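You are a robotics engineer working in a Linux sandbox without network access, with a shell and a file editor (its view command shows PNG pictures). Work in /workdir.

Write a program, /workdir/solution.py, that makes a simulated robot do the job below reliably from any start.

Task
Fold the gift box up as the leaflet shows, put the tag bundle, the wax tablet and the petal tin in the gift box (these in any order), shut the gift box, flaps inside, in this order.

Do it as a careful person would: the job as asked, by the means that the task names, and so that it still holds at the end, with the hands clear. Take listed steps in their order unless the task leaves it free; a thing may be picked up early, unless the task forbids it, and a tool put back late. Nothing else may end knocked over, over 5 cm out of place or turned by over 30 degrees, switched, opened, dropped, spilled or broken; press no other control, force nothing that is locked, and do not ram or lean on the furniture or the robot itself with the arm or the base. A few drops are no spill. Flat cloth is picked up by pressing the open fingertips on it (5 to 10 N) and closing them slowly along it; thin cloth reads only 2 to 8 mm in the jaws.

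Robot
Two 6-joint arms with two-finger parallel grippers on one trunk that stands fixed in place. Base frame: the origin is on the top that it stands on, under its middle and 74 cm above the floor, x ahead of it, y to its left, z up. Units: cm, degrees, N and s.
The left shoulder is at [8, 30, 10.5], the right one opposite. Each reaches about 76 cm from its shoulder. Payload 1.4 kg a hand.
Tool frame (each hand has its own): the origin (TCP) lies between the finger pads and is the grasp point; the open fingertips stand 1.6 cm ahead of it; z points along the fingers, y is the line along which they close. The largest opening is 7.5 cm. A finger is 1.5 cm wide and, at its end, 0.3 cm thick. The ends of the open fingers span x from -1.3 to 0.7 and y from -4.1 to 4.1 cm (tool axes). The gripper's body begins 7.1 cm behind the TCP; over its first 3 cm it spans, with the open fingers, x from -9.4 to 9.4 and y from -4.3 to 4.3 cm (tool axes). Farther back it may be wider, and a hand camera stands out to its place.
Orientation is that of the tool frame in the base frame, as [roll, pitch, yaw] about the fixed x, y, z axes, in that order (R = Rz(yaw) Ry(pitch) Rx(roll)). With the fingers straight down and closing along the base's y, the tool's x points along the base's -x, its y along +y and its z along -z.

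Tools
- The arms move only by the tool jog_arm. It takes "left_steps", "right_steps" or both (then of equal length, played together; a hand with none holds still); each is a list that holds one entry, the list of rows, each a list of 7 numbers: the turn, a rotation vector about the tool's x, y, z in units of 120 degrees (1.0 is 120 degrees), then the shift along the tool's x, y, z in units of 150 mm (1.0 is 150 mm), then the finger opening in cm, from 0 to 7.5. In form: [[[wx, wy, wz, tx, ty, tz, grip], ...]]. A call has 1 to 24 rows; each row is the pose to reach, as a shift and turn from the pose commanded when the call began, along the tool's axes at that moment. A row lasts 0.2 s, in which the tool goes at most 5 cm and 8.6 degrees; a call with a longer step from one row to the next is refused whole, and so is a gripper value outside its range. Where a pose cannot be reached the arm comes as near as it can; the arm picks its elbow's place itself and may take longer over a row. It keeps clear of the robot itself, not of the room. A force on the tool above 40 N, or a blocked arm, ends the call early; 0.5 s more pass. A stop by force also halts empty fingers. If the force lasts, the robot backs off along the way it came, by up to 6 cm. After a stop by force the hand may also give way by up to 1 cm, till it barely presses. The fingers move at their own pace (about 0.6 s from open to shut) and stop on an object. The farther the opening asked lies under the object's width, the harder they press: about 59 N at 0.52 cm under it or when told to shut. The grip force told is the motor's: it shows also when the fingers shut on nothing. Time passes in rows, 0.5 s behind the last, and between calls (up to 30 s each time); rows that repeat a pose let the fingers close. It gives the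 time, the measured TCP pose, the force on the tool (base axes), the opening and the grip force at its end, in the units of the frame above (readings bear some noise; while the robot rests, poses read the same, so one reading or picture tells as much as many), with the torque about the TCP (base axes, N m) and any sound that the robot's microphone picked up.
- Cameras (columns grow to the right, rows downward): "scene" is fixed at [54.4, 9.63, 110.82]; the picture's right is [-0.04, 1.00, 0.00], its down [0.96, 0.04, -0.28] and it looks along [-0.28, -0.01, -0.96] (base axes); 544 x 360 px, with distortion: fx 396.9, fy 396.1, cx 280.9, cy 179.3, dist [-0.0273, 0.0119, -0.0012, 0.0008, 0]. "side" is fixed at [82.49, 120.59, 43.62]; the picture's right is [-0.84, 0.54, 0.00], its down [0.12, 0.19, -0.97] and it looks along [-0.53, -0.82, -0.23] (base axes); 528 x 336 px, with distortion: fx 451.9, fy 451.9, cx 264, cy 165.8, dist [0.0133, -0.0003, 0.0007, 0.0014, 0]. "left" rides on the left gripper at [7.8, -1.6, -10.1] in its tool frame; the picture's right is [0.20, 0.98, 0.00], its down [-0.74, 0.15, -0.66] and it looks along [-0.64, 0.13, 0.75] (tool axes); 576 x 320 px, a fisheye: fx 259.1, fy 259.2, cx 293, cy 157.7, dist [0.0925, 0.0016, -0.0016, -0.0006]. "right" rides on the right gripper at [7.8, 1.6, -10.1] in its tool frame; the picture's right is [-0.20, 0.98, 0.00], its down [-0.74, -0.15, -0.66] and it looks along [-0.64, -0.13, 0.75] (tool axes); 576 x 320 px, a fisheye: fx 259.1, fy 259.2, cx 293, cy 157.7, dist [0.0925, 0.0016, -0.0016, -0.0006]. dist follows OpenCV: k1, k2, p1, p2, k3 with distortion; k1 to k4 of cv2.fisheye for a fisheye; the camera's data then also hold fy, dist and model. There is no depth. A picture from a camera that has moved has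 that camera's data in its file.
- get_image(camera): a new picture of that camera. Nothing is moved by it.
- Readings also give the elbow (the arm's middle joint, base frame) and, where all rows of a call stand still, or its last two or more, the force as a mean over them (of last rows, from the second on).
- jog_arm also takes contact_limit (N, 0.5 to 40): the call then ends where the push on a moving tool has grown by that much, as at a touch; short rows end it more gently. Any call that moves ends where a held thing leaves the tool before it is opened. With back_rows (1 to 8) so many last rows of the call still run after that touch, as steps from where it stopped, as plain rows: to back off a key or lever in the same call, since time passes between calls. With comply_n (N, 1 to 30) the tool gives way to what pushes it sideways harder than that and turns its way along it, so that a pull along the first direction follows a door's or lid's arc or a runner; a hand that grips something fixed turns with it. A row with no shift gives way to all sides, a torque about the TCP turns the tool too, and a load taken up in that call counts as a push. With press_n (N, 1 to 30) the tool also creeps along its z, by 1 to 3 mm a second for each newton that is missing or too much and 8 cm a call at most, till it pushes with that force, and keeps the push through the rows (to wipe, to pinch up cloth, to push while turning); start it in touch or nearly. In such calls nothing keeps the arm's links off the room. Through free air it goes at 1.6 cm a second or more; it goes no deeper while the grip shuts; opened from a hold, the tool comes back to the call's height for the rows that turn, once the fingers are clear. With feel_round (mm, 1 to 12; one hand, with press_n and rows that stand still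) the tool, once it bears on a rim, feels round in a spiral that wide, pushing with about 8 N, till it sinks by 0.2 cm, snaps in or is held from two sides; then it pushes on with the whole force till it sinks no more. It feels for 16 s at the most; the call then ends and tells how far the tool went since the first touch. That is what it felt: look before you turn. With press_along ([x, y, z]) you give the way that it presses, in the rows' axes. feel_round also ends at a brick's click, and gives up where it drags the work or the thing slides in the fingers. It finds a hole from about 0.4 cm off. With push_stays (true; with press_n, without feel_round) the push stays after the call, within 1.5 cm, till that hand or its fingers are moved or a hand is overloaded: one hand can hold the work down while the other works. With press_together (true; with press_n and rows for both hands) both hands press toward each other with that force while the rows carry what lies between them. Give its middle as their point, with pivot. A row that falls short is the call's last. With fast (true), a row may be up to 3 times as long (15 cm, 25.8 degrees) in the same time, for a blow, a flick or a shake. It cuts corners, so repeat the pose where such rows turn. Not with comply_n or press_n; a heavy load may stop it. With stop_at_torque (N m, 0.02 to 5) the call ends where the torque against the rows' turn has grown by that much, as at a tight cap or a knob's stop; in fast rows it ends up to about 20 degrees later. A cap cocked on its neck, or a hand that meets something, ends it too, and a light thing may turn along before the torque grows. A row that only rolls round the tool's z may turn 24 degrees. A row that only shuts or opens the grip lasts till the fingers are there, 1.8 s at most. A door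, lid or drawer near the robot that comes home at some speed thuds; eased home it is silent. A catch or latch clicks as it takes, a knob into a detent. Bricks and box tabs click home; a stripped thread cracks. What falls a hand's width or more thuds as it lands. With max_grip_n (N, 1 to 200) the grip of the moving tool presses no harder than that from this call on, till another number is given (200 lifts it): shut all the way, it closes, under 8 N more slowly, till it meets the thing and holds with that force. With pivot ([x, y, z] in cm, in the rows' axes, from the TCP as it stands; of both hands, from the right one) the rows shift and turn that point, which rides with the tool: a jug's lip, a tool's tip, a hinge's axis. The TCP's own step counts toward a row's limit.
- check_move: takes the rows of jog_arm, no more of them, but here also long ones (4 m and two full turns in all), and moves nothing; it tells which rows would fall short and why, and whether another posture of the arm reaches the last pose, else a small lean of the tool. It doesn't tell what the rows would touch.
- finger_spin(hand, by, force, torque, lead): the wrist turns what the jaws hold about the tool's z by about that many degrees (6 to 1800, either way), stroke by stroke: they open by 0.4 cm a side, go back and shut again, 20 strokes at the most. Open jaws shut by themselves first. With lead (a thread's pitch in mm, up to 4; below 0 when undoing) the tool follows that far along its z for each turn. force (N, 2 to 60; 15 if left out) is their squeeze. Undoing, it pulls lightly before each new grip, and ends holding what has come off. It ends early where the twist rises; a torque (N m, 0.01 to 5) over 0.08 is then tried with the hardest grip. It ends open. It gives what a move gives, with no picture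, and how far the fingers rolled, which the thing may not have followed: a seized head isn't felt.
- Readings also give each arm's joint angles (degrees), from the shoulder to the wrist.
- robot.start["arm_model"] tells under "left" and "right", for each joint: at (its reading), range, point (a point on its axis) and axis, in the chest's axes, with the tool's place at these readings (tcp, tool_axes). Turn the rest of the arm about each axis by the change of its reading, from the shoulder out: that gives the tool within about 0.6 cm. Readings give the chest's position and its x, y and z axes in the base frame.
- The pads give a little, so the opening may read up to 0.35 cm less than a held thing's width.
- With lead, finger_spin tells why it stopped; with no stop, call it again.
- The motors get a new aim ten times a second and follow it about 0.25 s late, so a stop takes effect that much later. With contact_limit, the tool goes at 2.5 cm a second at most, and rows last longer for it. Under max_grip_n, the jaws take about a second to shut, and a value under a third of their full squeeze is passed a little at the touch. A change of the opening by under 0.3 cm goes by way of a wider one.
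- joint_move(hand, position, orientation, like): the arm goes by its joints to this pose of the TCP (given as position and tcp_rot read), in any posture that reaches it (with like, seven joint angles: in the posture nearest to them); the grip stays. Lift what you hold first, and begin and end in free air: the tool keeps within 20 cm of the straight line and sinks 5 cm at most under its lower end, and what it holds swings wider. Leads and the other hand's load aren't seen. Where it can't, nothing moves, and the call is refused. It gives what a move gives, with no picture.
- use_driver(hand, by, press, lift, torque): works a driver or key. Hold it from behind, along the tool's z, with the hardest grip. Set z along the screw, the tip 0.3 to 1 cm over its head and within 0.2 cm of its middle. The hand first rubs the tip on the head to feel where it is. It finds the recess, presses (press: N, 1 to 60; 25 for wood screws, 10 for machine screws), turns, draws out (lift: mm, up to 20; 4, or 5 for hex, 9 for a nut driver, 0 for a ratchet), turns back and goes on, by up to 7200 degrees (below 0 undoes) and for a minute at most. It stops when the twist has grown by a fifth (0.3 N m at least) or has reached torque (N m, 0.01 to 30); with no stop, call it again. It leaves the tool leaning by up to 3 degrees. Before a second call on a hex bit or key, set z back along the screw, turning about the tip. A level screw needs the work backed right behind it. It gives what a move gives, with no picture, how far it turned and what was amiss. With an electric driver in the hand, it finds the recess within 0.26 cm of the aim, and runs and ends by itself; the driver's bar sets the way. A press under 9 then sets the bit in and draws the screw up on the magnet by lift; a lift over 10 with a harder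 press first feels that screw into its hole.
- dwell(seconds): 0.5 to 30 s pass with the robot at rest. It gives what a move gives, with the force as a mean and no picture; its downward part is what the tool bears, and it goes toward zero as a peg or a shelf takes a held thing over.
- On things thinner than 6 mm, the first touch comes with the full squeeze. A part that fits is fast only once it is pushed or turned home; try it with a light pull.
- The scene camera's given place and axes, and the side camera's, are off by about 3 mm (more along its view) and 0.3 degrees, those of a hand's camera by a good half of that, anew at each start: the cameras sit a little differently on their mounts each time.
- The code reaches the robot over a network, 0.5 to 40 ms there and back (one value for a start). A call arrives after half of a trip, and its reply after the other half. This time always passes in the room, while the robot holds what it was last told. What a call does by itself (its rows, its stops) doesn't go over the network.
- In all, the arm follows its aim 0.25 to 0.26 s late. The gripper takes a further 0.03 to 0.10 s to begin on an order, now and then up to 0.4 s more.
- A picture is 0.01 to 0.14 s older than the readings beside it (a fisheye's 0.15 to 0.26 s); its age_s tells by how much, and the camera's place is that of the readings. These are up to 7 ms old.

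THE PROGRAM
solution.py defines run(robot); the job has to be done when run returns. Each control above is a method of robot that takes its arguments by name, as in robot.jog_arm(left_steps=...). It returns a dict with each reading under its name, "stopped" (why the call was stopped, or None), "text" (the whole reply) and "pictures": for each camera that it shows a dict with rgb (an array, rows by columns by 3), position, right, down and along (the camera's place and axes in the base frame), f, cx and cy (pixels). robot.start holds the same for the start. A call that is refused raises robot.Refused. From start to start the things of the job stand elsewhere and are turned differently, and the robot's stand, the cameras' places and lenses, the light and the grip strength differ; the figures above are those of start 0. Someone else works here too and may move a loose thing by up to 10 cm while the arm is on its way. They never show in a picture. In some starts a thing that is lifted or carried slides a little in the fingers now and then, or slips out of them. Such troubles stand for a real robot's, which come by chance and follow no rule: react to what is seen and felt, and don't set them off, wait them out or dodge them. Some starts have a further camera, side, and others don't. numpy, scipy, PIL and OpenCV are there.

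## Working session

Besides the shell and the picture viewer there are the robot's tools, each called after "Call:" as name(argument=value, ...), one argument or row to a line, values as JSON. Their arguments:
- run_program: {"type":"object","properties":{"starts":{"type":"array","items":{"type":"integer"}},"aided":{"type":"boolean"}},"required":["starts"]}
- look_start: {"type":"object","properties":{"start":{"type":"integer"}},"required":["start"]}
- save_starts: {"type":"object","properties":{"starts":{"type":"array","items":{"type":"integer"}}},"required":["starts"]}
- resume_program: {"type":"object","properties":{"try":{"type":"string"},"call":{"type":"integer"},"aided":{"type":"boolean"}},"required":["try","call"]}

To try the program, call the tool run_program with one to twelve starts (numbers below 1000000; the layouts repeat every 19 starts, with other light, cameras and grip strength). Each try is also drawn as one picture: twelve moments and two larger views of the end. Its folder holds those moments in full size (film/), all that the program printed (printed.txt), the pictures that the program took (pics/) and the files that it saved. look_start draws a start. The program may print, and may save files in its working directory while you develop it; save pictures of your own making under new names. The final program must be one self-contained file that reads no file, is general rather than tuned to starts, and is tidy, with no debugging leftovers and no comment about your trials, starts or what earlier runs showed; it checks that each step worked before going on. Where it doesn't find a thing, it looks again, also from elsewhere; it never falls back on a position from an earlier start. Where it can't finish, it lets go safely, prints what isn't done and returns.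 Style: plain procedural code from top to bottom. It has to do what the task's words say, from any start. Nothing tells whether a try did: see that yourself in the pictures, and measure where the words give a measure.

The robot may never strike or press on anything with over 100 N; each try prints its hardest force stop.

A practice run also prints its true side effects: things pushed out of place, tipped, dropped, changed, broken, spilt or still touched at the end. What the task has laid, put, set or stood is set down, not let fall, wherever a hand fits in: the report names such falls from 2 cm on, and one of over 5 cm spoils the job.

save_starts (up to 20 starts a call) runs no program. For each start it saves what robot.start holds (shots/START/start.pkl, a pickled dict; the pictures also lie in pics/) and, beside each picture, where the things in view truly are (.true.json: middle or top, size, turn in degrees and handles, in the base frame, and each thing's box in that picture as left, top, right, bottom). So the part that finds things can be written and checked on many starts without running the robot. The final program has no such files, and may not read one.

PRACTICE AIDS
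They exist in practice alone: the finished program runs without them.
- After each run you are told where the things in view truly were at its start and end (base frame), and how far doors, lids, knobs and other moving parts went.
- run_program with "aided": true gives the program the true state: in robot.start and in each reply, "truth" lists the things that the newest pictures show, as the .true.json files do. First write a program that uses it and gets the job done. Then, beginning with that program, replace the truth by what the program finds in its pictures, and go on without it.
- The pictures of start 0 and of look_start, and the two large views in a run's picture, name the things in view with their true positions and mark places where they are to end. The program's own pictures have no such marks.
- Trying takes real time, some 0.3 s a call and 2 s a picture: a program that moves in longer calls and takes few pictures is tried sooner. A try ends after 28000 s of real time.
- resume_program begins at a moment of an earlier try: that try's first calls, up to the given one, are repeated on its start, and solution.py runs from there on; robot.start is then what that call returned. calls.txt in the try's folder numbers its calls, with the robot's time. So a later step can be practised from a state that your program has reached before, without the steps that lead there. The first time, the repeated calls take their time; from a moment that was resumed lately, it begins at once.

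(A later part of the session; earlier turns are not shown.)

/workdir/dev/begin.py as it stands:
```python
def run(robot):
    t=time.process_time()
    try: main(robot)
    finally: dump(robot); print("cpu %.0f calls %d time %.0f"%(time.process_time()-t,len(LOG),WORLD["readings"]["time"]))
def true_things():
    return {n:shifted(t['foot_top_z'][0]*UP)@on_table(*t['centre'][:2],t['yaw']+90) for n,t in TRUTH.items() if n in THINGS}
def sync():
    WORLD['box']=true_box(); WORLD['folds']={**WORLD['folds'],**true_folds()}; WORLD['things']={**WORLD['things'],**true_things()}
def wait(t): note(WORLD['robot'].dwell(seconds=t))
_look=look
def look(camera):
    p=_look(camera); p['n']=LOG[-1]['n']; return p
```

```bash
cd /workdir && wc -l src/*.py dev/*.py solution.py && cat dev/mk.sh && cat src/g_job.py
```

```text
    93 src/a_geom.py
   262 src/b_arm.py
   296 src/c_see.py
   236 src/d_plan.py
    71 src/dbg.py
   357 src/f_fold.py
   278 src/g_job.py
    13 dev/aid.py
    45 dev/ba.py
    12 dev/begin.py
   103 dev/box.py
    18 dev/cam.py
    29 dev/dry.py
    17 dev/e1.py
    31 dev/e10.py
    17 dev/e11.py
    35 dev/e12.py
    45 dev/e13.py
    28 dev/e14.py
    36 dev/e15.py
    43 dev/e16.py
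    40 dev/e17.py
    36 dev/e18.py
    31 dev/e2.py
    21 dev/e3.py
    41 dev/e4.py
    20 dev/e5.py
    26 dev/e6.py
    27 dev/e7.py
    21 dev/e8.py
    11 dev/e9.py
    17 dev/lay.py
   171 dev/lib0.py
    14 dev/mont.py
    17 dev/off.py
     7 dev/ov.py
    12 dev/t.py
     4 dev/tl.py
  1619 solution.py
  4200 total
#!/bin/bash
# mk.sh experiment [run call]  -> solution.py (dev build); run+call embed the program state for resume_program
cd /workdir
cat src/[a-m]_*.py src/dbg.py dev/begin.py dev/$1.py > solution.py
if [ -n "$2" ]; then python3 - $2 $3 >> solution.py <<'PY'
import pickle,sys,glob,base64
L=pickle.load(open(sorted(glob.glob('runs/%s'%sys.argv[1]) or glob.glob('runs/%s*'%sys.argv[1]))[-1]+'/log.pkl','rb'))['log']
e=[e for e in L if e['n']==int(sys.argv[2])][0]
print("BLOB='%s'"%base64.b64encode(pickle.dumps({k:e[k] for k in ('arm','world','n')})).decode())
PY
else echo "BLOB=None" >> solution.py; fi
python3 -m py_compile solution.py


# ---------------------------------------------------------------- steps
# A step has the ways to make it, notes what it is expected to bring about, and tells whether it is made.

SLOTS = {"tag bundle": (-0.2, 5.0, 0), "wax tablet": (-0.2, -5.5, 0), "petal tin": (-0.2, -0.5, 90)}


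def folding(label, result, least, ways, *arguments, handy=2.8):
    """A fold is made once the angles named in its expected result add up to `least`."""
    return {"label": label, "ways": lambda: ways(*arguments), "loose": list(result), "handy": handy,
            "expect": lambda: WORLD.update(folds={**WORLD["folds"], **result}),
            "made": lambda: sum(WORLD["folds"][name] for name in result) >= least}


def shifting(goal):
    ways = ways_to_carry if TRAY[-1]["made"]() else ways_to_drag
    return {"label": "move the box within reach", "ways": lambda: ways(goal), "expect": lambda: move_box(goal), "loose": ["box"],
            "made": lambda: is_near(WORLD["box"], {"pose": goal})}


def putting(name, label, goals, made):
    def expect():
        WORLD["things"] = {**WORLD["things"], name: goals()[0][1]}

    return {"label": label, "ways": lambda: ways_to_put(name, goals()), "expect": expect, "loose": [name], "made": made, "handy": 3.0}


def packing(name):
    return putting(name, "put the %s in" % name, lambda: [(0, WORLD["box"] @ shifted(CARD * UP) @ on_table(*SLOTS[name]))],
                   lambda: is_inside(name))


def parking(name, ground):
    return putting(name, "move the %s aside" % name, lambda: free_spots(name, ground),
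                   lambda: is_inside(name) or distance_from(ground, name) > 2)


TRAY = [folding("raise a side", {("side", s): 83}, 68, ways_to_raise_side, s) for s in (1, -1)] \
    + [folding("turn an ear in", {(ear, s): 81}, 62, ways_to_turn_ear, (ear, s)) for s in (1, -1) for ear in ("front ear", "back ear")] \
    + [folding("raise the front wall", {"front": 52, "top": 1}, 38, ways_to_raise_front),
       folding("crease the front wall's top", {"top": 47, "inner": 6}, 36, ways_to_crease_top),
       folding("lock the inner wall", {"front": 89, "top": 78, "inner": 101}, 255, ways_to_roll_wall)]
BACK = [folding("raise the back wall", {"back": 48, "lid": 0}, 30, ways_to_raise_back)]
LID = [folding("turn a wing in", {("wing", s): 84}, 74, ways_to_turn_wing, s) for s in (1, -1)] \
    + [folding("turn the flap in", {"flap": 70}, 48, ways_to_turn_flap)]
PACK = [packing(name) for name in SLOTS]
SHUT = [folding("shut the lid", {"back": 87, "lid": 93}, 174, ways_to_shut, handy=1.5)]


def is_inside(name):
    x, y, _ = apply(inverse(WORLD["box"]), WORLD["things"][name][:3, 3])
    return abs(x) < FRONT and abs(y) < FLANK


def move_box(box):
    """Note that the box, and what is in it, now stands there."""
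    change = box @ inverse(WORLD["box"])
    WORLD["things"] = {name: change @ T if is_inside(name) else T for name, T in WORLD["things"].items()}
    WORLD["box"] = box


def set_bounds():
    """The room behind, right and left that is known to be free: what the robot and the things take up, and sides where the floor is seen."""
    balls = np.vstack([arm_balls(hand, ARM[hand]["home"], WIDE) + [0, 0, 0, 1.5] for hand in HANDS]
                      + [[*ARM[hand]["points"][0], 9] for hand in HANDS] + [[*T[:3, 3], 9] for T in WORLD["things"].values()] + [[0, 0, 0, 7]])
    ahead, aside, _ = apply(inverse(WORLD["table"]), balls[:, :3]).T
    WORLD["bounds"] = ((ahead - balls[:, 3]).min(), (aside - balls[:, 3]).min() - 50 * WORLD["open"][-1],
                       (aside + balls[:, 3]).max() + 50 * WORLD["open"][1])


def distance_from(ground, name):
    """How far a thing lies from points on the table."""
    return cdist(ground, apply(WORLD["things"][name], filling(name)[:, :3])[:, :2]).min() - 1


def free_spots(name, ground):
    """Places for a thing, with their costs: surely on the table, in easy reach, and clear of that ground and of all else."""
    spots, bases = [], [ARM[hand]["points"][0][:2] for hand in HANDS]
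    taken = np.array([[0, 0]] + [T[:2, 3] for other, T in WORLD["things"].items() if other != name])
    known = apply(inverse(WORLD["table"]), [[*place, 0] for place in [*bases, *taken, WORLD["things"][name][:2, 3]]])
    for base, radius, azimuth in itertools.product(bases, (18, 24, 31, 38), range(-105, 106, 15)):
        spot = on_table(*base, azimuth) @ on_table(radius, 0, 0)
        ahead, aside, _ = apply(inverse(WORLD["table"]), spot[:3, 3])
        clearance, crowd, way = (cdist(points, [spot[:2, 3]]).min() for points in (ground, taken, [WORLD["things"][name][:2, 3]]))
        if known[:, 0].min() < ahead < -6.5 and known[:, 1].min() - 1 < aside < known[:, 1].max() + 1 and clearance > 7.5 and crowd > 10:
            spots.append((way / 60 + 8 / min(clearance, 18), spot))
    return sorted(spots, key=lambda spot: spot[0])[:8]


def stands_at_edge():
    """Poses of the blank with its front over the table's edge, the handiest first."""
    middle = apply(inverse(WORLD["table"]), [18, 0, 0])[1]
    return [WORLD["table"] @ shifted([-2, middle + aside, 0]) for aside in (1.5, 0, -1.5, 4, -4, 7, -7, 11, -11)]


def stands_on_table():
    """Poses of the tray on the table that it can be taken to without touching the mast, the handiest first."""
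    points = np.vstack(list(box_points(np.eye(4), WORLD["folds"]).values()))
    wide = 1 if WORLD["open"][1] or not WORLD["open"][-1] else -1
    for s, (x, y), yaw in itertools.product((wide, -wide), ((22, -4), (22, 3), (25, 0), (20, -8), (20, 8), (28, -6)), (-85, -120, 0, -40)):
        box = on_table(x, y * s, yaw * s)
        beyond = apply(inverse(WORLD["table"]) @ box, GRIDS["floor"])[:, 0].max()
        if beyond < 2 and min(gap(carried(T, np.c_[points, 0 * points[:, 0]]), MAST) for T in on_the_way(box, 6)[1:]) > 0.5:
            yield box


def plan(step):
    return cheapest(choose(options) for options in step["ways"]())


def swept_ground(goal):
    """The points of the table that the box passes low over on its way to a goal."""
    points = np.vstack(list(box_points(np.eye(4), WORLD["folds"]).values()))
    return np.vstack([apply(box, points[points[:, 2] < 6])[:, :2] for box in on_the_way(goal, 8)])


def rehearse(box, steps):
    """What the steps would cost with the box standing there: more for things that must give way, and for steps that can't be made."""
    real, ground = {key: WORLD[key] for key in ("box", "folds", "things")}, swept_ground(box)
    spots = {name: free_spots(name, ground) for name in THINGS if not parking(name, ground)["made"]()}
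    if not all(spots.values()):
        return np.inf
    WORLD["things"] = {**WORLD["things"], **{name: spots[name][0][1] for name in spots}}
    move_box(box)
    costs = []
    for step in steps:
        cost = plan(step)[0]
        if cost >= IMPOSSIBLE:
            break
        costs.append(cost / step["handy"])
        step["expect"]()
    WORLD.update(real)
    if costs: print("   rehearse", box[:2, 3], "%.0f" % yaw_of(box), np.round(costs, 1))  # DEV
    return 2.2 * max(costs) + len(spots) / 2 + 3 * (1 - len(costs) / len(steps)) ** 0.5 if costs else np.inf


def relocate(stands, steps):
    """Take the box to the stand that suits the steps best, after moving aside what lies in its way."""
    cost, goal = cheapest((rehearse(box, steps), box) for box in stands())
    return cost < np.inf and make([parking(name, swept_ground(goal)) for name in THINGS]) and attempt(shifting(goal))


# ---------------------------------------------------------------- carrying steps out

def retire():
    """Both hands go to where they wait, the higher one first."""
    return all([reach(hand, rest_stop(hand)) for hand in sorted(HANDS, key=lambda hand: -aimed(hand)[2, 3])])


def back_out(hand):
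    """Stop pushing, let go and draw the fingers back."""
    T, width = aimed(hand), WORLD["readings"][hand + "_width"]
    grip = min(WIDE, width + 1.5 * (width > ARM[hand]["grip"] + 0.08))
    follow({hand: [stop(T, ARM[hand]["grip"]), stop(T, grip)]}, rest=2)
    for way in (-6 * T[:3, 2], 6 * UP, -3 * T[:3, 2], 3 * UP):
        if follow({hand: [stop(shifted(way) @ T, grip, step=1.0)]}):
            break


def shut_lid(paths):
    """Plough the lid over, tuck its flap in till it is seen to be behind the front wall, and only then press the lid home."""
    behind, ahead = paths

    def run_rows(rows):
        return work({behind: lid_path(paths[behind][0]["stance"], rows), ahead: front_path(paths[ahead][0]["stance"], rows)})

    going = work({hand: path[:4 + len(PLOUGHING)] for hand, path in paths.items()})
    for _ in range(3):
        if going and run_rows(TUCKING):
            WORLD["folds"] = {**WORLD["folds"], "back": 90, "lid": 88, "flap": 88}
            observe([look(ahead), look(behind)], ["lid", "flap"])
            if WORLD["folds"]["lid"] > 80 and WORLD["folds"]["flap"] > 75:
                return run_rows(PRESSING)
        going = going and run_rows(LIFTING)
    return False


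def perform(paths):
    """Run the working hand's path, while the other waits, holds the box down, or runs its own in step."""
    worker, helper = paths
    if len(paths[helper]) == len(paths[worker]):
        return shut_lid(paths) if "stance" in paths[worker][0] else work(paths)
    if len(paths[helper]) == 1:
        return work({worker: paths[worker]}, max_grip_n=25 if "thing" in paths[worker][0] else 200)
    return follow({helper: paths[helper]}) and work({worker: paths[worker]}, max_grip_n=200) and follow({helper: paths[helper][-2::-1]})


def attempt(step, limit=IMPOSSIBLE):
    """Bring the hands to a step, look again from there, run it, and look at what came of it. False if there is no way to do it."""
    for approach in range(5):
        cost, paths = plan(step)
        if approach != 1: show(step["label"], cost, paths)  # DEV
        if cost >= limit:
            retire()
            return False
        if approach and all(is_near(aimed(hand), path[0]) for hand, path in paths.items()):
            break
        if retire() and all(reach(hand, paths[hand][0]) for hand in reversed(paths)):
            observe([look(hand) for hand in paths if len(paths[hand]) > 1])
    else:
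        return False
    if not perform(paths):
        print("   FAILED")  # DEV
        for hand in paths:
            if len(paths[hand]) > 1:
                back_out(hand)
    pictures = [look(hand) for hand in paths if len(paths[hand]) > 1]
    retire()
    step["expect"]()
    observe(pictures + [look("scene")], step["loose"])
    tell("after " + step["label"], full=True)  # DEV
    for hand in paths:
        ARM[hand]["failed"] = [] if step["made"]() else [*ARM[hand]["failed"], inverse(WORLD["box"]) @ paths[hand][0]["pose"]]
    return True


def make(steps, stands=None):
    """Make the steps in their order, each till it is seen to be made. Where the hands can't get at one, the box goes to another stand."""
    tries = [0] * len(steps)
    while True:
        due = [k for k, step in enumerate(steps) if not step["made"]()]
        if not due:
            return True
        step, tries[due[0]] = steps[due[0]], tries[due[0]] + 1
        choosy = stands and tries[due[0]] == 1
        if tries[due[0]] > 4 or not (attempt(step, step["handy"] if choosy else IMPOSSIBLE)
                                     or stands and relocate(stands, [steps[k] for k in due]) or choosy):
            print("Not done: could not %s." % step["label"])
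            return False


# ---------------------------------------------------------------- the job

def views(hand, target, count):
    """Stops with ample room from which a hand's camera sees the target, in postures as unlike each other as can be."""
    chance, shape = np.random.default_rng(0), box_shape()
    R, distances = Rotation.from_quat(chance.normal(size=(4000, 4))).as_matrix(), chance.uniform(20, 38, 4000)
    sights = np.outer(distances, [-0.35, 0, 0.94]) + ARM[hand]["mount"][:3, 3]
    tools = pose(R, target + chance.normal(0, [3, 3, 0], (4000, 3)) - np.einsum("nij,nj->ni", R, sights))
    good = (room(hand, joints_for(hand, tools)) > 12) & (tools[:, 2, 3] > 9) & (tools[:, 2, 2] < -0.5)
    options = [(distance / 100, [stop(T, WIDE, shape=shape)]) for distance, T in zip(distances[good], tools[good])]
    stops = [path[0] for cost, path in shortlist(hand, options, 8 * count) if cost < 1.5]
    postures, chosen = np.array([joints_for(hand, point["pose"]) * [1, 1, 1, 1, 1, 0.6] for point in stops]), [0] * bool(stops)
    while len(chosen) < min(count, len(stops)):
        chosen.append(cdist(postures, postures[chosen]).min(1).argmax())
    return [stops[k] for k in sorted(chosen, key=lambda k: postures[k, 5])]


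def calibrate():
    """Look at the flat blank from all round with both hands, to learn where the hands truly are."""
    pictures, extra = [look("scene")], []
    for hand in HANDS:
        for point in views(hand, apply(WORLD["box"], [-3, 0, 0]), 6):
            if reach(hand, point):
                pictures.append(look(hand))
        extra.append(look("scene"))
        retire()
    x, sd, good = fit_calibration(pictures)
    print("cal", len(pictures), good, x[:9], x[15:24])  # DEV
    return True


def survey(robot):
    """Find the blank, the table's edge and the things."""
    WORLD.update(robot=robot, readings=dict(robot.start), slip={"scene": np.zeros(6), "side": np.zeros(6)},
                 folds={name: 0.0 for name in PANELS}, things={})
    for hand in HANDS:
        set_up_arm(hand, robot.start)
    scene = develop(robot.start["pictures"]["scene"], "scene")
    WORLD["box"] = on_table(*search_blank(scene)[0])
    WORLD["table"], WORLD["open"] = find_table(scene)
    set_bounds()
    retire()
    calibrate()
    find_things()
    set_bounds()
    return True
```

Call:
resume_program(
  try="044_start0",
  call=213,
  aided=true,
)

```text
start 0: the program ran to its end; ended at 851 s after 120 calls; force stops 0; side effects: none; picture: runs/045_start0/film.png
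truly, at the start (base frame, cm): gift box middle [18.3, 0.5, 0.2], turned 89.0 degrees; tag bundle middle [12.6, -19.4, 0.8], turned -97.0 degrees; gift box inside top [18.2, 0.5, 0.3], turned 89.0 degrees; wax tablet middle [27.2, -32.1, 0.8], turned 33.0 degrees; petal tin middle [31.2, 24.4, 0.9], turned -63.0 degrees; gift box right front ear middle [27.2, 11.7, 0.2], turned to -0.0 degrees (shut 90.0, open 0.0); gift box left front ear middle [26.8, -10.9, 0.2], turned to -0.0 degrees (shut 90.0, open 0.0); gift box right side middle [18.5, 11.8, 0.2], turned to 0.0 degrees (shut 90.0, open 0.0); gift box left side middle [18.1, -10.8, 0.2], turned to 0.0 degrees (shut 90.0, open 0.0); gift box inner wall middle [31.7, 0.3, 0.2], turned to 0.0 degrees (shut 90.0, open 0.0); gift box wall top middle [29.2, 0.3, 0.2], turned to -0.0 degrees (shut 90.0, open 0.0); gift box front wall middle [26.8, 0.4, 0.2], turned to -0.0 degrees (shut 90.0, open 0.0); gift box right back ear middle [10.2, 12.0, 0.2], turned to 0.0 degrees (shut 90.0, open 0.0); gift box left back ear middle [9.8, -10.6, 0.2], turned to 0.0 degrees (shut 90.0, open 0.0); gift box back wall middle [9.9, 0.7, 0.2], turned to -0.0 degrees (shut 90.0, open 0.0); gift box right lid wing middle [1.9, 11.1, 0.2], turned to 0.0 degrees (shut 90.0, open 0.0)
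truly, at the end (base frame, cm): gift box middle [35.8, 0.0, 0.2], turned 86.0 degrees; tag bundle middle [12.6, -19.4, 0.8], turned -97.0 degrees; gift box inside top [35.6, 0.0, 0.3], turned 86.0 degrees; wax tablet middle [27.2, -32.1, 0.8], turned 33.0 degrees; petal tin middle [31.2, 24.4, 0.9], turned -63.0 degrees; gift box left side middle [35.2, -9.2, 2.3], turned to 88.7 degrees (shut 90.0, open 0.0); gift box right side middle [36.4, 9.2, 2.3], turned to 88.7 degrees (shut 90.0, open 0.0); gift box left front ear middle [41.3, -6.9, 2.4], turned to 89.5 degrees (shut 90.0, open 0.0); gift box right front ear middle [42.2, 6.1, 2.4], turned to 89.5 degrees (shut 90.0, open 0.0); gift box right lid wing middle [21.4, 11.3, 5.4], turned to 0.0 degrees (shut 90.0, open 0.0); gift box right back ear middle [30.1, 7.2, 2.3], turned to 83.4 degrees (shut 90.0, open 0.0); gift box left back ear middle [29.2, -6.3, 2.3], turned to 83.2 degrees (shut 90.0, open 0.0); gift box left lid wing middle [20.0, -9.2, 5.5], turned to 0.3 degrees (shut 90.0, open 0.0); gift box wall top middle [41.7, -0.4, 4.5], turned to 76.5 degrees (shut 90.0, open 0.0); gift box inner wall middle [41.4, -0.4, 2.5], turned to 102.3 degrees (shut 90.0, open 0.0); gift box front wall middle [42.1, -0.4, 2.3], turned to 89.5 degrees (shut 90.0, open 0.0)
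truly, parts that move: gift box right front ear turns from 90 (shut) to 0 (open) degrees: -0 at the start, -13.1 to 139.4 on the way, 89.5 at the end; gift box left front ear turns from 90 (shut) to 0 (open) degrees: -0 at the start, -9.3 to 140.1 on the way, 89.5 at the end; gift box right side turns from 90 (shut) to 0 (open) degrees: 0 at the start, 0 to 140.6 on the way, 88.7 at the end; gift box left side turns from 90 (shut) to 0 (open) degrees: 0 at the start, 0 to 138.8 on the way, 88.7 at the end; gift box inner wall turns from 90 (shut) to 0 (open) degrees: 0 at the start, 0 to 109.8 on the way, 102.3 at the end; gift box wall top turns from 90 (shut) to 0 (open) degrees: -0 at the start, -0 to 98.6 on the way, 76.5 at the end; gift box front wall turns from 90 (shut) to 0 (open) degrees: -0 at the start, -0.3 to 91.8 on the way, 89.5 at the end; gift box right back ear turns from 90 (shut) to 0 (open) degrees: 0 at the start, -13.1 to 140 on the way, 83.4 at the end
cam90 joints 1.1 | r az7 dip72 cam-174 joints 1.2 | gap 21.9
[256]   2: | l tip(6.0 0.1 2.6) d(0.1 0.1 0.3) F(-1 1 2) w2.20
[257]   3: box(-0.1 -0.0 0.2) IW=101 | l tip(6.1 -0.0 2.6) d(0.0 0.0 0.3) F(-3 2 2) w0.89
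[258]   8: box(-7.5 -0.1 -1.6) tilt81 BE+=89 BE-=89 FW=91 WT=81 IW=99 BW=82 | l tip(-1.4 -0.2 12.9) d(-0.5 -0.3 0.6) F(-4 -0 15) w1.03
[260]   13: box(-0.0 -0.0 1.1) tilt1 BE+=84 BE-=84 WT=77 IW=104 BW=40 | l tip(6.2 0.1 2.8) d(0.2 0.2 0.5) F(-8 5 -2) w0.87
[261]   14: box(-0.0 -0.1 1.5) FW=90 IW=102 | l tip(5.9 0.0 2.5) d(-0.1 0.1 0.2) F(-8 5 -1) w2.78
[262]   15: box(-0.0 -0.1 1.5) | l tip(5.9 -0.1 7.6) d(-0.0 -0.0 -0.8) F(-3 2 -3) w2.78
[265] after raise the back wall: FE+=90 FE-=90 BE+=84 BE-=84 S+=89 S-=89 FW=90 WT=76 IW=102
PLAN turn a wing in 2.10 | l az-28 dip44 cam-119 joints 0.9 palm 0.3 fingers 1.1 | r az127 dip62 cam-102 | gap 5.9
   resync left [-0.1   0.34 -0.1   0.27 -0.28  3.62]
[272]   2: box(0.2 -0.1 -1.2) BE-=83 BW=27 LID=-2 W+=-2 | l tip(-17.5 10.6 6.8) d(-2.3 -0.0 -1.5) F(-9 1 7) w4.01
[273]   3: box(0.6 -0.5 -2.4) BW=30 W+=1 | l tip(-18.5 11.2 6.3) d(-2.7 0.6 -2.0) F(-8 3 8)
   FAILED
   resync left [ 0.62  1.03  0.73  1.15  1.17 -3.34]
[283] after turn a wing in: FE+=90 FE-=90 BE+=83 BE-=83 S+=89 S-=89 FW=90 WT=76 IW=102 W+=2
PLAN turn a wing in 1.81 | l az-23 dip40 cam-125 palm 0.3 fingers 1.1 | r az89 dip75 cam-137 | gap 6.0
[289]   2: W+=0 | l tip(-15.6 10.7 7.0) d(0.1 0.2 -0.4) F(-3 -2 3) w4.01
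[290]   3: BW=32 | l tip(-15.6 10.6 7.4) d(0.0 0.2 0.1) F(3 1 -1)
   FAILED
[299] after turn a wing in: FE+=90 FE-=90 BE+=83 BE-=83 S+=89 S-=89 FW=90 WT=76 IW=102
PLAN turn a wing in 2.36 | l az-23 dip39 cam-125 palm 0.3 fingers 1.1 | r az49 dip75 cam-131 | gap 5.0
[305]   2: BW=28 | l tip(-15.6 10.9 6.8) d(0.1 0.4 -0.4) F(-3 -1 4) w3.99
[306]   3: BW=32 | l tip(-15.8 10.7 7.2) d(-0.1 0.2 -0.0) F(2 1 -3)
   FAILED
[315] after turn a wing in: FE+=90 FE-=90 BE+=83 BE-=83 S+=89 S-=89 FW=90 WT=76 IW=102
PLAN turn a wing in 2.41 | l az-24 dip35 cam-118 joints 0.9 itself 0.7 palm 0.3 fingers 1.1 | r az89 dip62 cam-91 | gap 5.5
   resync left [-0.01  0.48 -0.07  0.01  0.56  3.6 ]
[322]   2: BW=28 | l tip(-15.7 10.8 6.9) d(0.3 0.1 0.1) F(-3 0 3) w4.00
[323]   3: BW=32 | l tip(-15.8 10.7 7.2) d(0.1 -0.1 0.3) F(5 -0 2)
   FAILED
   resync left [ 0.4   1.13  0.56  1.    0.95 -3.99]
[333] after turn a wing in: FE+=90 FE-=90 BE+=83 BE-=83 S+=89 S-=89 FW=90 WT=76 IW=102
Not done: could not turn a wing in.
RESULT False
cpu 6 calls 120 time 851
```

```bash
cd /workdir && cat src/a_geom.py src/b_arm.py
```

```text
import itertools
import re

import cv2
import numpy as np
from scipy.spatial import cKDTree
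from scipy.spatial.distance import cdist
from scipy.spatial.transform import Rotation

HANDS = ("left", "right")
SIDE = {"left": 1, "right": -1}
OTHER = {"left": "right", "right": "left"}
NEAR = {1: "left", -1: "right"}
UP = np.array([0.0, 0.0, 1.0])

WORLD = {}  # the robot, its last readings, the box's pose and folds, the things on the table
ARM = {}    # for each hand: its geometry, its calibration and what it was last told


# ---------------------------------------------------------------- geometry

def unit(v):
    v = np.asarray(v, float)
    return v / np.linalg.norm(v)


def pose(R, p):
    T = np.zeros(np.broadcast_shapes(np.shape(R)[:-2], np.shape(p)[:-1]) + (4, 4))
    T[..., :3, :3], T[..., :3, 3], T[..., 3, 3] = R, p, 1
    return T


def shifted(p):
    return pose(np.eye(3), p)


def turn(axis, degrees):
    x, y, z = unit(axis)
    K = np.array([[0, -z, y], [z, 0, -x], [-y, x, 0]])
    angle = np.radians(degrees)[..., None, None]
    return np.eye(3) + np.sin(angle) * K + (1 - np.cos(angle)) * (K @ K)


def about(point, axis, degrees):
    R = turn(axis, degrees)
    return pose(R, point - R @ np.asarray(point, float))


def nudge(x):
    """A motion given as three shifts in cm and a rotation vector in degrees."""
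    return pose(cv2.Rodrigues(np.radians(x[3:6]))[0], x[:3])


def on_table(x, y, yaw):
    return pose(turn(UP, yaw), [x, y, 0])


def yaw_of(T):
    return np.degrees(np.arctan2(T[1, 0], T[0, 0]))


def inverse(T):
    return np.linalg.inv(T)


def apply(T, points):
    """Points carried by a pose, or by each of a row of poses."""
    points = np.asarray(points, float)
    if points.ndim == 1:
        return T[..., :3, :3] @ points + T[..., :3, 3]
    return points @ np.swapaxes(T[..., :3, :3], -1, -2) + T[..., None, :3, 3]


def between(A, B):
    D = inverse(A) @ B
    return np.concatenate([D[..., :3, 3], Rotation.from_matrix(D[..., :3, :3]).as_rotvec(degrees=True)], -1)


def heading(azimuth, dip=0.0):
    a, d = np.radians([azimuth, dip])
    return np.array([np.cos(a) * np.cos(d), np.sin(a) * np.cos(d), -np.sin(d)])


def facing(z, x):
    """The orientation whose z is z and whose x is as near x as can be."""
    z = unit(z)
    x = unit(x - z * (z @ x))
    return np.column_stack([x, np.cross(z, x), z])


def placed(R, at, point):
    """The pose of orientation R that has its own `point` at `at`."""
    return pose(R, np.asarray(at, float) - R @ np.asarray(point, float))

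# ---------------------------------------------------------------- the arms

JOINTS = [0, 1, 3, 4, 5, 6]
STIFFNESS = np.radians([80, 80, 80, 10, 10, 10])         # N m per degree of lag
FRICTION = np.array([0.42, 0.9, 0.9, 0.75, 0.62, 0.58])  # degrees that a joint trails its aim
DRAG = np.array([0, 0, 0, 0.7, 0, 0])                    # rows that it trails the others
SAG = np.array([0, 0.08, 0.28, 0.15, 0.15, 0])           # degrees per N m, unseen by the motors
SQUARE = np.array([0.0, 0, 90, 90, 90, 0])               # the posture with every axis along one of the base's
LINK_MIDDLES = (np.eye(6) + np.eye(6, k=1))[:5] / 2
BORNE = np.triu(np.ones((6, 6))) * [0, 1.5, 1.0, 0.45, 0.4, 0.7]  # kg of each link that each joint bears
WIDE = 7.5
TIP = np.array([-0.1, 0.0, 1.6])


def set_up_arm(hand, start):
    model = start["arm_model"][hand]
    chest = pose(np.array(start["chest axes"]).T, start["chest position"])
    tool = pose(Rotation.from_matrix(np.array(model["tool_axes"]).T).as_matrix(), model["tcp"])
    ARM[hand] = arm = {
        "points": apply(chest, model["point"])[JOINTS],
        "axes": np.array([unit(chest[:3, :3] @ model["axis"][j]) for j in JOINTS]),
        "zero": np.array(model["at"])[JOINTS],
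        "home": np.array(model["at"])[JOINTS],
        "range": np.array(model["range"])[JOINTS],
        "tool": chest @ tool,
        "push": np.zeros(3),
        "lead": np.zeros(6),
        "grip": WIDE,
        "failed": [],
        "told": read_pose(hand),
    }
    tool, points, axes = chain(hand, SQUARE)
    points[:, 1] = points[0, 1]
    arm.update(zero=SQUARE, tool=tool, points=points, axes=np.round(axes))
    arm["mount"] = inverse(read_pose(hand)) @ given_camera(start["pictures"][hand])
    arm["home load"] = weight_load(hand, arm["home"])
    arm["aim"] = read_joints(hand)
    set_errors(hand, np.zeros(15))


def link_motions(hand, q):
    """How each link of the ideal arm has moved from the square posture."""
    arm = ARM[hand]
    return list(itertools.accumulate(map(about, arm["points"], arm["axes"], np.moveaxis(q - arm["zero"], -1, 0)), np.matmul))


def chain(hand, q):
    """Tool pose, joint points and joint axes of the ideal arm."""
    arm, links = ARM[hand], link_motions(hand, q)
    return (links[-1] @ arm["tool"], np.stack([apply(T, point) for T, point in zip(links, arm["points"])], -2),
            np.stack([T[..., :3, :3] @ axis for T, axis in zip(links, arm["axes"])], -2))


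def solve_chain(hand, T):
    """Joint angles of the ideal arm for the tool pose T. Out of reach, they lie beyond the joints' stops."""
    arm = ARM[hand]
    base, shoulder, elbow, bend, swivel, roll = arm["points"]
    wrist = np.r_[roll[:2], swivel[2]]
    upper, fore, short = (complex(v[2], v[0]) for v in (elbow - shoulder, bend - elbow, wrist - bend))
    D = T @ inverse(arm["tool"])
    x, y, z = np.moveaxis(apply(D, wrist) - base, -1, 0)
    swung = np.degrees(np.arctan2(y, x))
    M = turn(UP, -swung) @ D[..., :3, :3]
    pitch = np.arctan2(M[..., 0, 2], M[..., 2, 2])
    span = z + 1j * np.hypot(x, y) - complex(*(shoulder - base)[[2, 0]]) - short * np.exp(1j * pitch)
    cosine = (np.abs(span) ** 2 - abs(upper) ** 2 - abs(fore) ** 2) / (2 * abs(upper * fore))
    third = np.where(cosine < 0.98, np.arccos(np.clip(cosine, -1, 1)), -2) - np.angle(fore / upper)
    second = np.angle(span / (upper + fore * np.exp(1j * third)))
    angles = np.stack([np.radians(swung), second, third, pitch - second - third,
                       -np.arcsin(np.clip(M[..., 1, 2], -1, 1)), np.arctan2(M[..., 1, 0], M[..., 1, 1])], -1)
    return SQUARE + np.degrees(angles) * np.sign(arm["axes"].sum(1))


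def weight_load(hand, q):
    """Torque of the arm's own weight on each joint, N m."""
    T, points, axes = chain(hand, q)
    centres = np.concatenate([LINK_MIDDLES @ points, apply(T, [[-4, 0, -9]])], -2)
    moments = BORNE @ centres - BORNE.sum(1)[:, None] * points
    return 0.0981 * (moments[..., 0] * axes[..., 1] - moments[..., 1] * axes[..., 0])


def set_errors(hand, errors):
    """errors: six joint offsets, the tool's shift in the home posture, and the camera's slip on its mount."""
    arm = ARM[hand]
    arm["errors"] = errors
    arm["shift"] = chain(hand, arm["home"])[0][:3, 3] - chain(hand, arm["home"] + errors[:6])[0][:3, 3] + errors[6:9]


def unseen(hand, q):
    arm = ARM[hand]
    return arm["errors"][:6] + SAG * (weight_load(hand, q) - arm["home load"])


def true_pose(hand, q):
    """Where the tool truly is when the motors read q."""
    return shifted(ARM[hand]["shift"]) @ chain(hand, q + unseen(hand, q))[0]


def joints_for(hand, T):
    """What the motors must read for the tool to be truly at T."""
    q = solve_chain(hand, shifted(-ARM[hand]["shift"]) @ T)
    return q - unseen(hand, q)


def room(hand, q):
    """Degrees from q to the nearest stop of a joint."""
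    return np.minimum(q - ARM[hand]["range"][:, 0], ARM[hand]["range"][:, 1] - q).min(-1)


def read_pose(hand):
    readings = WORLD["readings"]
    R = Rotation.from_euler("xyz", readings[hand + "_tcp_rot"], degrees=True).as_matrix()
    return pose(R, readings[hand + "_position"])


def read_joints(hand):
    return solve_chain(hand, read_pose(hand))


def where(hand):
    return true_pose(hand, read_joints(hand))


def aimed(hand):
    return true_pose(hand, ARM[hand]["aim"])


def note(reply):
    WORLD["readings"].update(reply)
    WORLD["clicks"] += str(reply.get("heard")).count("click")
    return reply


def fill_in(paths, step, spin, least=1):
    """Poses along straight lines through the given ones, `step` cm and `spin` degrees apart at most, and how far along each is."""
    paths = np.array(paths)
    gaps = np.array([between(path[:-1], path[1:]) for path in paths])
    sizes = np.maximum(np.linalg.norm(gaps[..., :3], axis=2) / step, np.linalg.norm(gaps[..., 3:], axis=2) / spin)
    counts = np.ceil(np.maximum(sizes.max(0), least) - 0.01).astype(int)
    parts = [(k, (i + 1) / count) for k, count in enumerate(counts) for i in range(count)]
    return [np.array([path[k] @ nudge(own[k] * t) for k, t in parts]) for path, own in zip(paths, gaps)], np.sum(parts, 1)


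def levers(hand, q):
    """How far the fingertips go for a radian of each joint."""
    T, points, axes = chain(hand, q)
    return np.cross(axes, apply(T, TIP)[..., None, :] - points)


def lag_for(hand, qs, pushes):
    """How far the soft joints must be told beyond their places for the fingertips to push like that."""
    return (levers(hand, qs) * np.asarray(pushes)[:, None]).sum(2) / 100 / STIFFNESS


def send(poses, grips, **options):
    """Tell both arms their poses and openings, row by row. Card that springs from the jaws stops a call; the rest is then sent again."""
    while len(grips[0]):
        poses, along = fill_in([[ARM[hand]["told"], *own] for hand, own in zip(HANDS, poses)], 4.5, 7.5)
        grips, steps, done = np.array(grips)[:, np.ceil(along - 1.001).astype(int)], {}, 24
        for hand, own, grip in zip(HANDS, poses, grips):
            moves = between(ARM[hand]["told"], own[:done])
            steps[hand + "_steps"] = [np.c_[moves[:, 3:] / 120, moves[:, :3] / 15, grip[:done]].tolist()]
            ARM[hand]["told"] = own[:done][-1]
        reply = note(WORLD["robot"].jog_arm(**steps, **options))
        if reply["stopped"]:
            for hand in HANDS:
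                ARM[hand]["told"] = read_pose(hand)
            sprung = re.search(r"in row (\d+).*left the tool", reply["text"])
            if not sprung:
                for hand in HANDS:
                    ARM[hand].update(aim=read_joints(hand), lead=np.zeros(6), push=np.zeros(3))
                return False
            done = int(sprung[1]) - 1
        poses, grips = [own[done:] for own in poses], grips[:, done:]
    return all(float(miss) < 1.5 for miss in re.findall(r"short by ([\d.]+) cm", reply["text"]))


def play(rows, **options):
    """Run rows of joint angles, openings and pushes. Each joint is led by its friction and by the lag that gives the push."""
    count = len(next(iter(rows.values()))[0])
    poses, grips = ({hand: [ARM[hand][key]] * count for hand in HANDS} for key in ("told", "grip"))
    for hand, (qs, grips[hand], pushes) in rows.items():
        leads = [ARM[hand]["lead"]]
        for change in np.diff(qs, axis=0, prepend=[read_joints(hand)]):
            leads.append(np.clip(leads[-1] + 6 * change, -FRICTION, FRICTION))
        poses[hand] = chain(hand, qs + leads[1:] + lag_for(hand, qs, pushes) + DRAG * np.diff(qs, axis=0, append=qs[-1:]))[0]
        ARM[hand].update(aim=qs[-1], lead=leads[-1], push=pushes[-1], grip=grips[hand][-1])
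    return send(list(poses.values()), list(grips.values()), **options)


def stop(T, grip, push=(0, 0, 0), step=2.0, **more):
    """A point of a hand's path: its pose, its opening, the force it exerts, and the cm a row on the way there."""
    return {"pose": T, "grip": grip, "push": np.array(push, float), "step": step, **more}


def here(hand):
    return stop(aimed(hand), ARM[hand]["grip"], ARM[hand]["push"])


def follow(paths, rest=0, **options):
    """Move hands together in straight lines through the stops of their paths."""
    poses, grips, pushes, steps = (np.array([[point[key] for point in [here(hand)] + path] for hand, path in paths.items()])
                                   for key in ("pose", "grip", "push", "step"))
    ramps = np.maximum(1, np.linalg.norm(np.diff(pushes, axis=1), axis=2).max(0) / 5)
    poses, along = fill_in(poses, steps[:, 1:], 5, ramps)
    keep, marks, rows = np.minimum(np.arange(len(along) + rest), len(along) - 1), np.arange(grips.shape[1]), {}
    for k, hand in enumerate(paths):
        qs = joints_for(hand, poses[k][keep])
        if room(hand, qs).min() < 0:
            return False
        rows[hand] = (qs, np.interp(along[keep], marks, grips[k]),
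                      np.array([np.interp(along[keep], marks, part) for part in pushes[k].T]).T)
    return play(rows, **options)


def missing_push(hand):
    """The force that would bring the fingertips from where they are to where they should be."""
    arms = levers(hand, ARM[hand]["aim"])
    softness = arms.T @ (arms / STIFFNESS[:, None]) * np.radians(0.01) + 0.08 * np.eye(3)
    return np.linalg.solve(softness, apply(aimed(hand), TIP) - apply(where(hand), TIP))


def holds(hand, width):
    return width[0] < WORLD["readings"][hand + "_width"] < width[1]


def work(paths, **options):
    """Run paths side by side. A stop of the first may ask to `rest` some rows, `wait` some seconds, `insist` with up to so many N,
    be made only `unless` so many clicks were heard, or check the `width` that the jaws hold. False if cut short or that check fails."""
    worker, first, WORLD["clicks"] = next(iter(paths)), 0, 0
    extra = {hand: np.zeros(3) for hand in paths}
    for last, point in enumerate(paths[worker], 1):
        if WORLD["clicks"] >= point.get("unless", np.inf):
            first = last
        if first == last or last < len(paths[worker]) and not {"rest", "insist"} & set(point):
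            continue
        most = point.get("insist", 0)
        extra = {hand: more * most / max(most, np.linalg.norm(more), 1) for hand, more in extra.items()}
        parts = {hand: [dict(each, push=each["push"] + extra[hand]) for each in paths[hand][first:last]] for hand in paths}
        done = follow(parts, point.get("rest", 0), **options)
        tell("  %d" % last, *paths)  # DEV
        if not done or not holds(worker, point.get("width", (-9, 99))):
            return False
        if "wait" in point:
            note(WORLD["robot"].dwell(seconds=point["wait"]))
        extra = {hand: (more + missing_push(hand)) * (most > 0) for hand, more in extra.items()}
        first = last
    return True


def swing(hand, way, grip, rest=1):
    """Move a hand by its joints through the postures of `way`."""
    way = np.array([ARM[hand]["aim"], *way])
    fine = np.vstack([np.linspace(a, b, 9) for a, b in zip(way, way[1:])])
    poses = chain(hand, fine)[0]
    gaps = between(poses[:-1], poses[1:])
    rows = np.r_[0, np.cumsum(np.maximum(np.linalg.norm(gaps[:, :3], axis=1) / 3, np.linalg.norm(gaps[:, 3:], axis=1) / 5.5))]
    count = int(rows[-1]) + 1
    times = np.r_[0.4, np.arange(1, count), count - 0.4, [count] * (rest + 1)] * rows[-1] / count
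    qs = np.array([np.interp(times, rows, joint) for joint in fine.T]).T
    return play({hand: (qs, np.full(len(qs), float(grip)), np.zeros((len(qs), 3)))})
```

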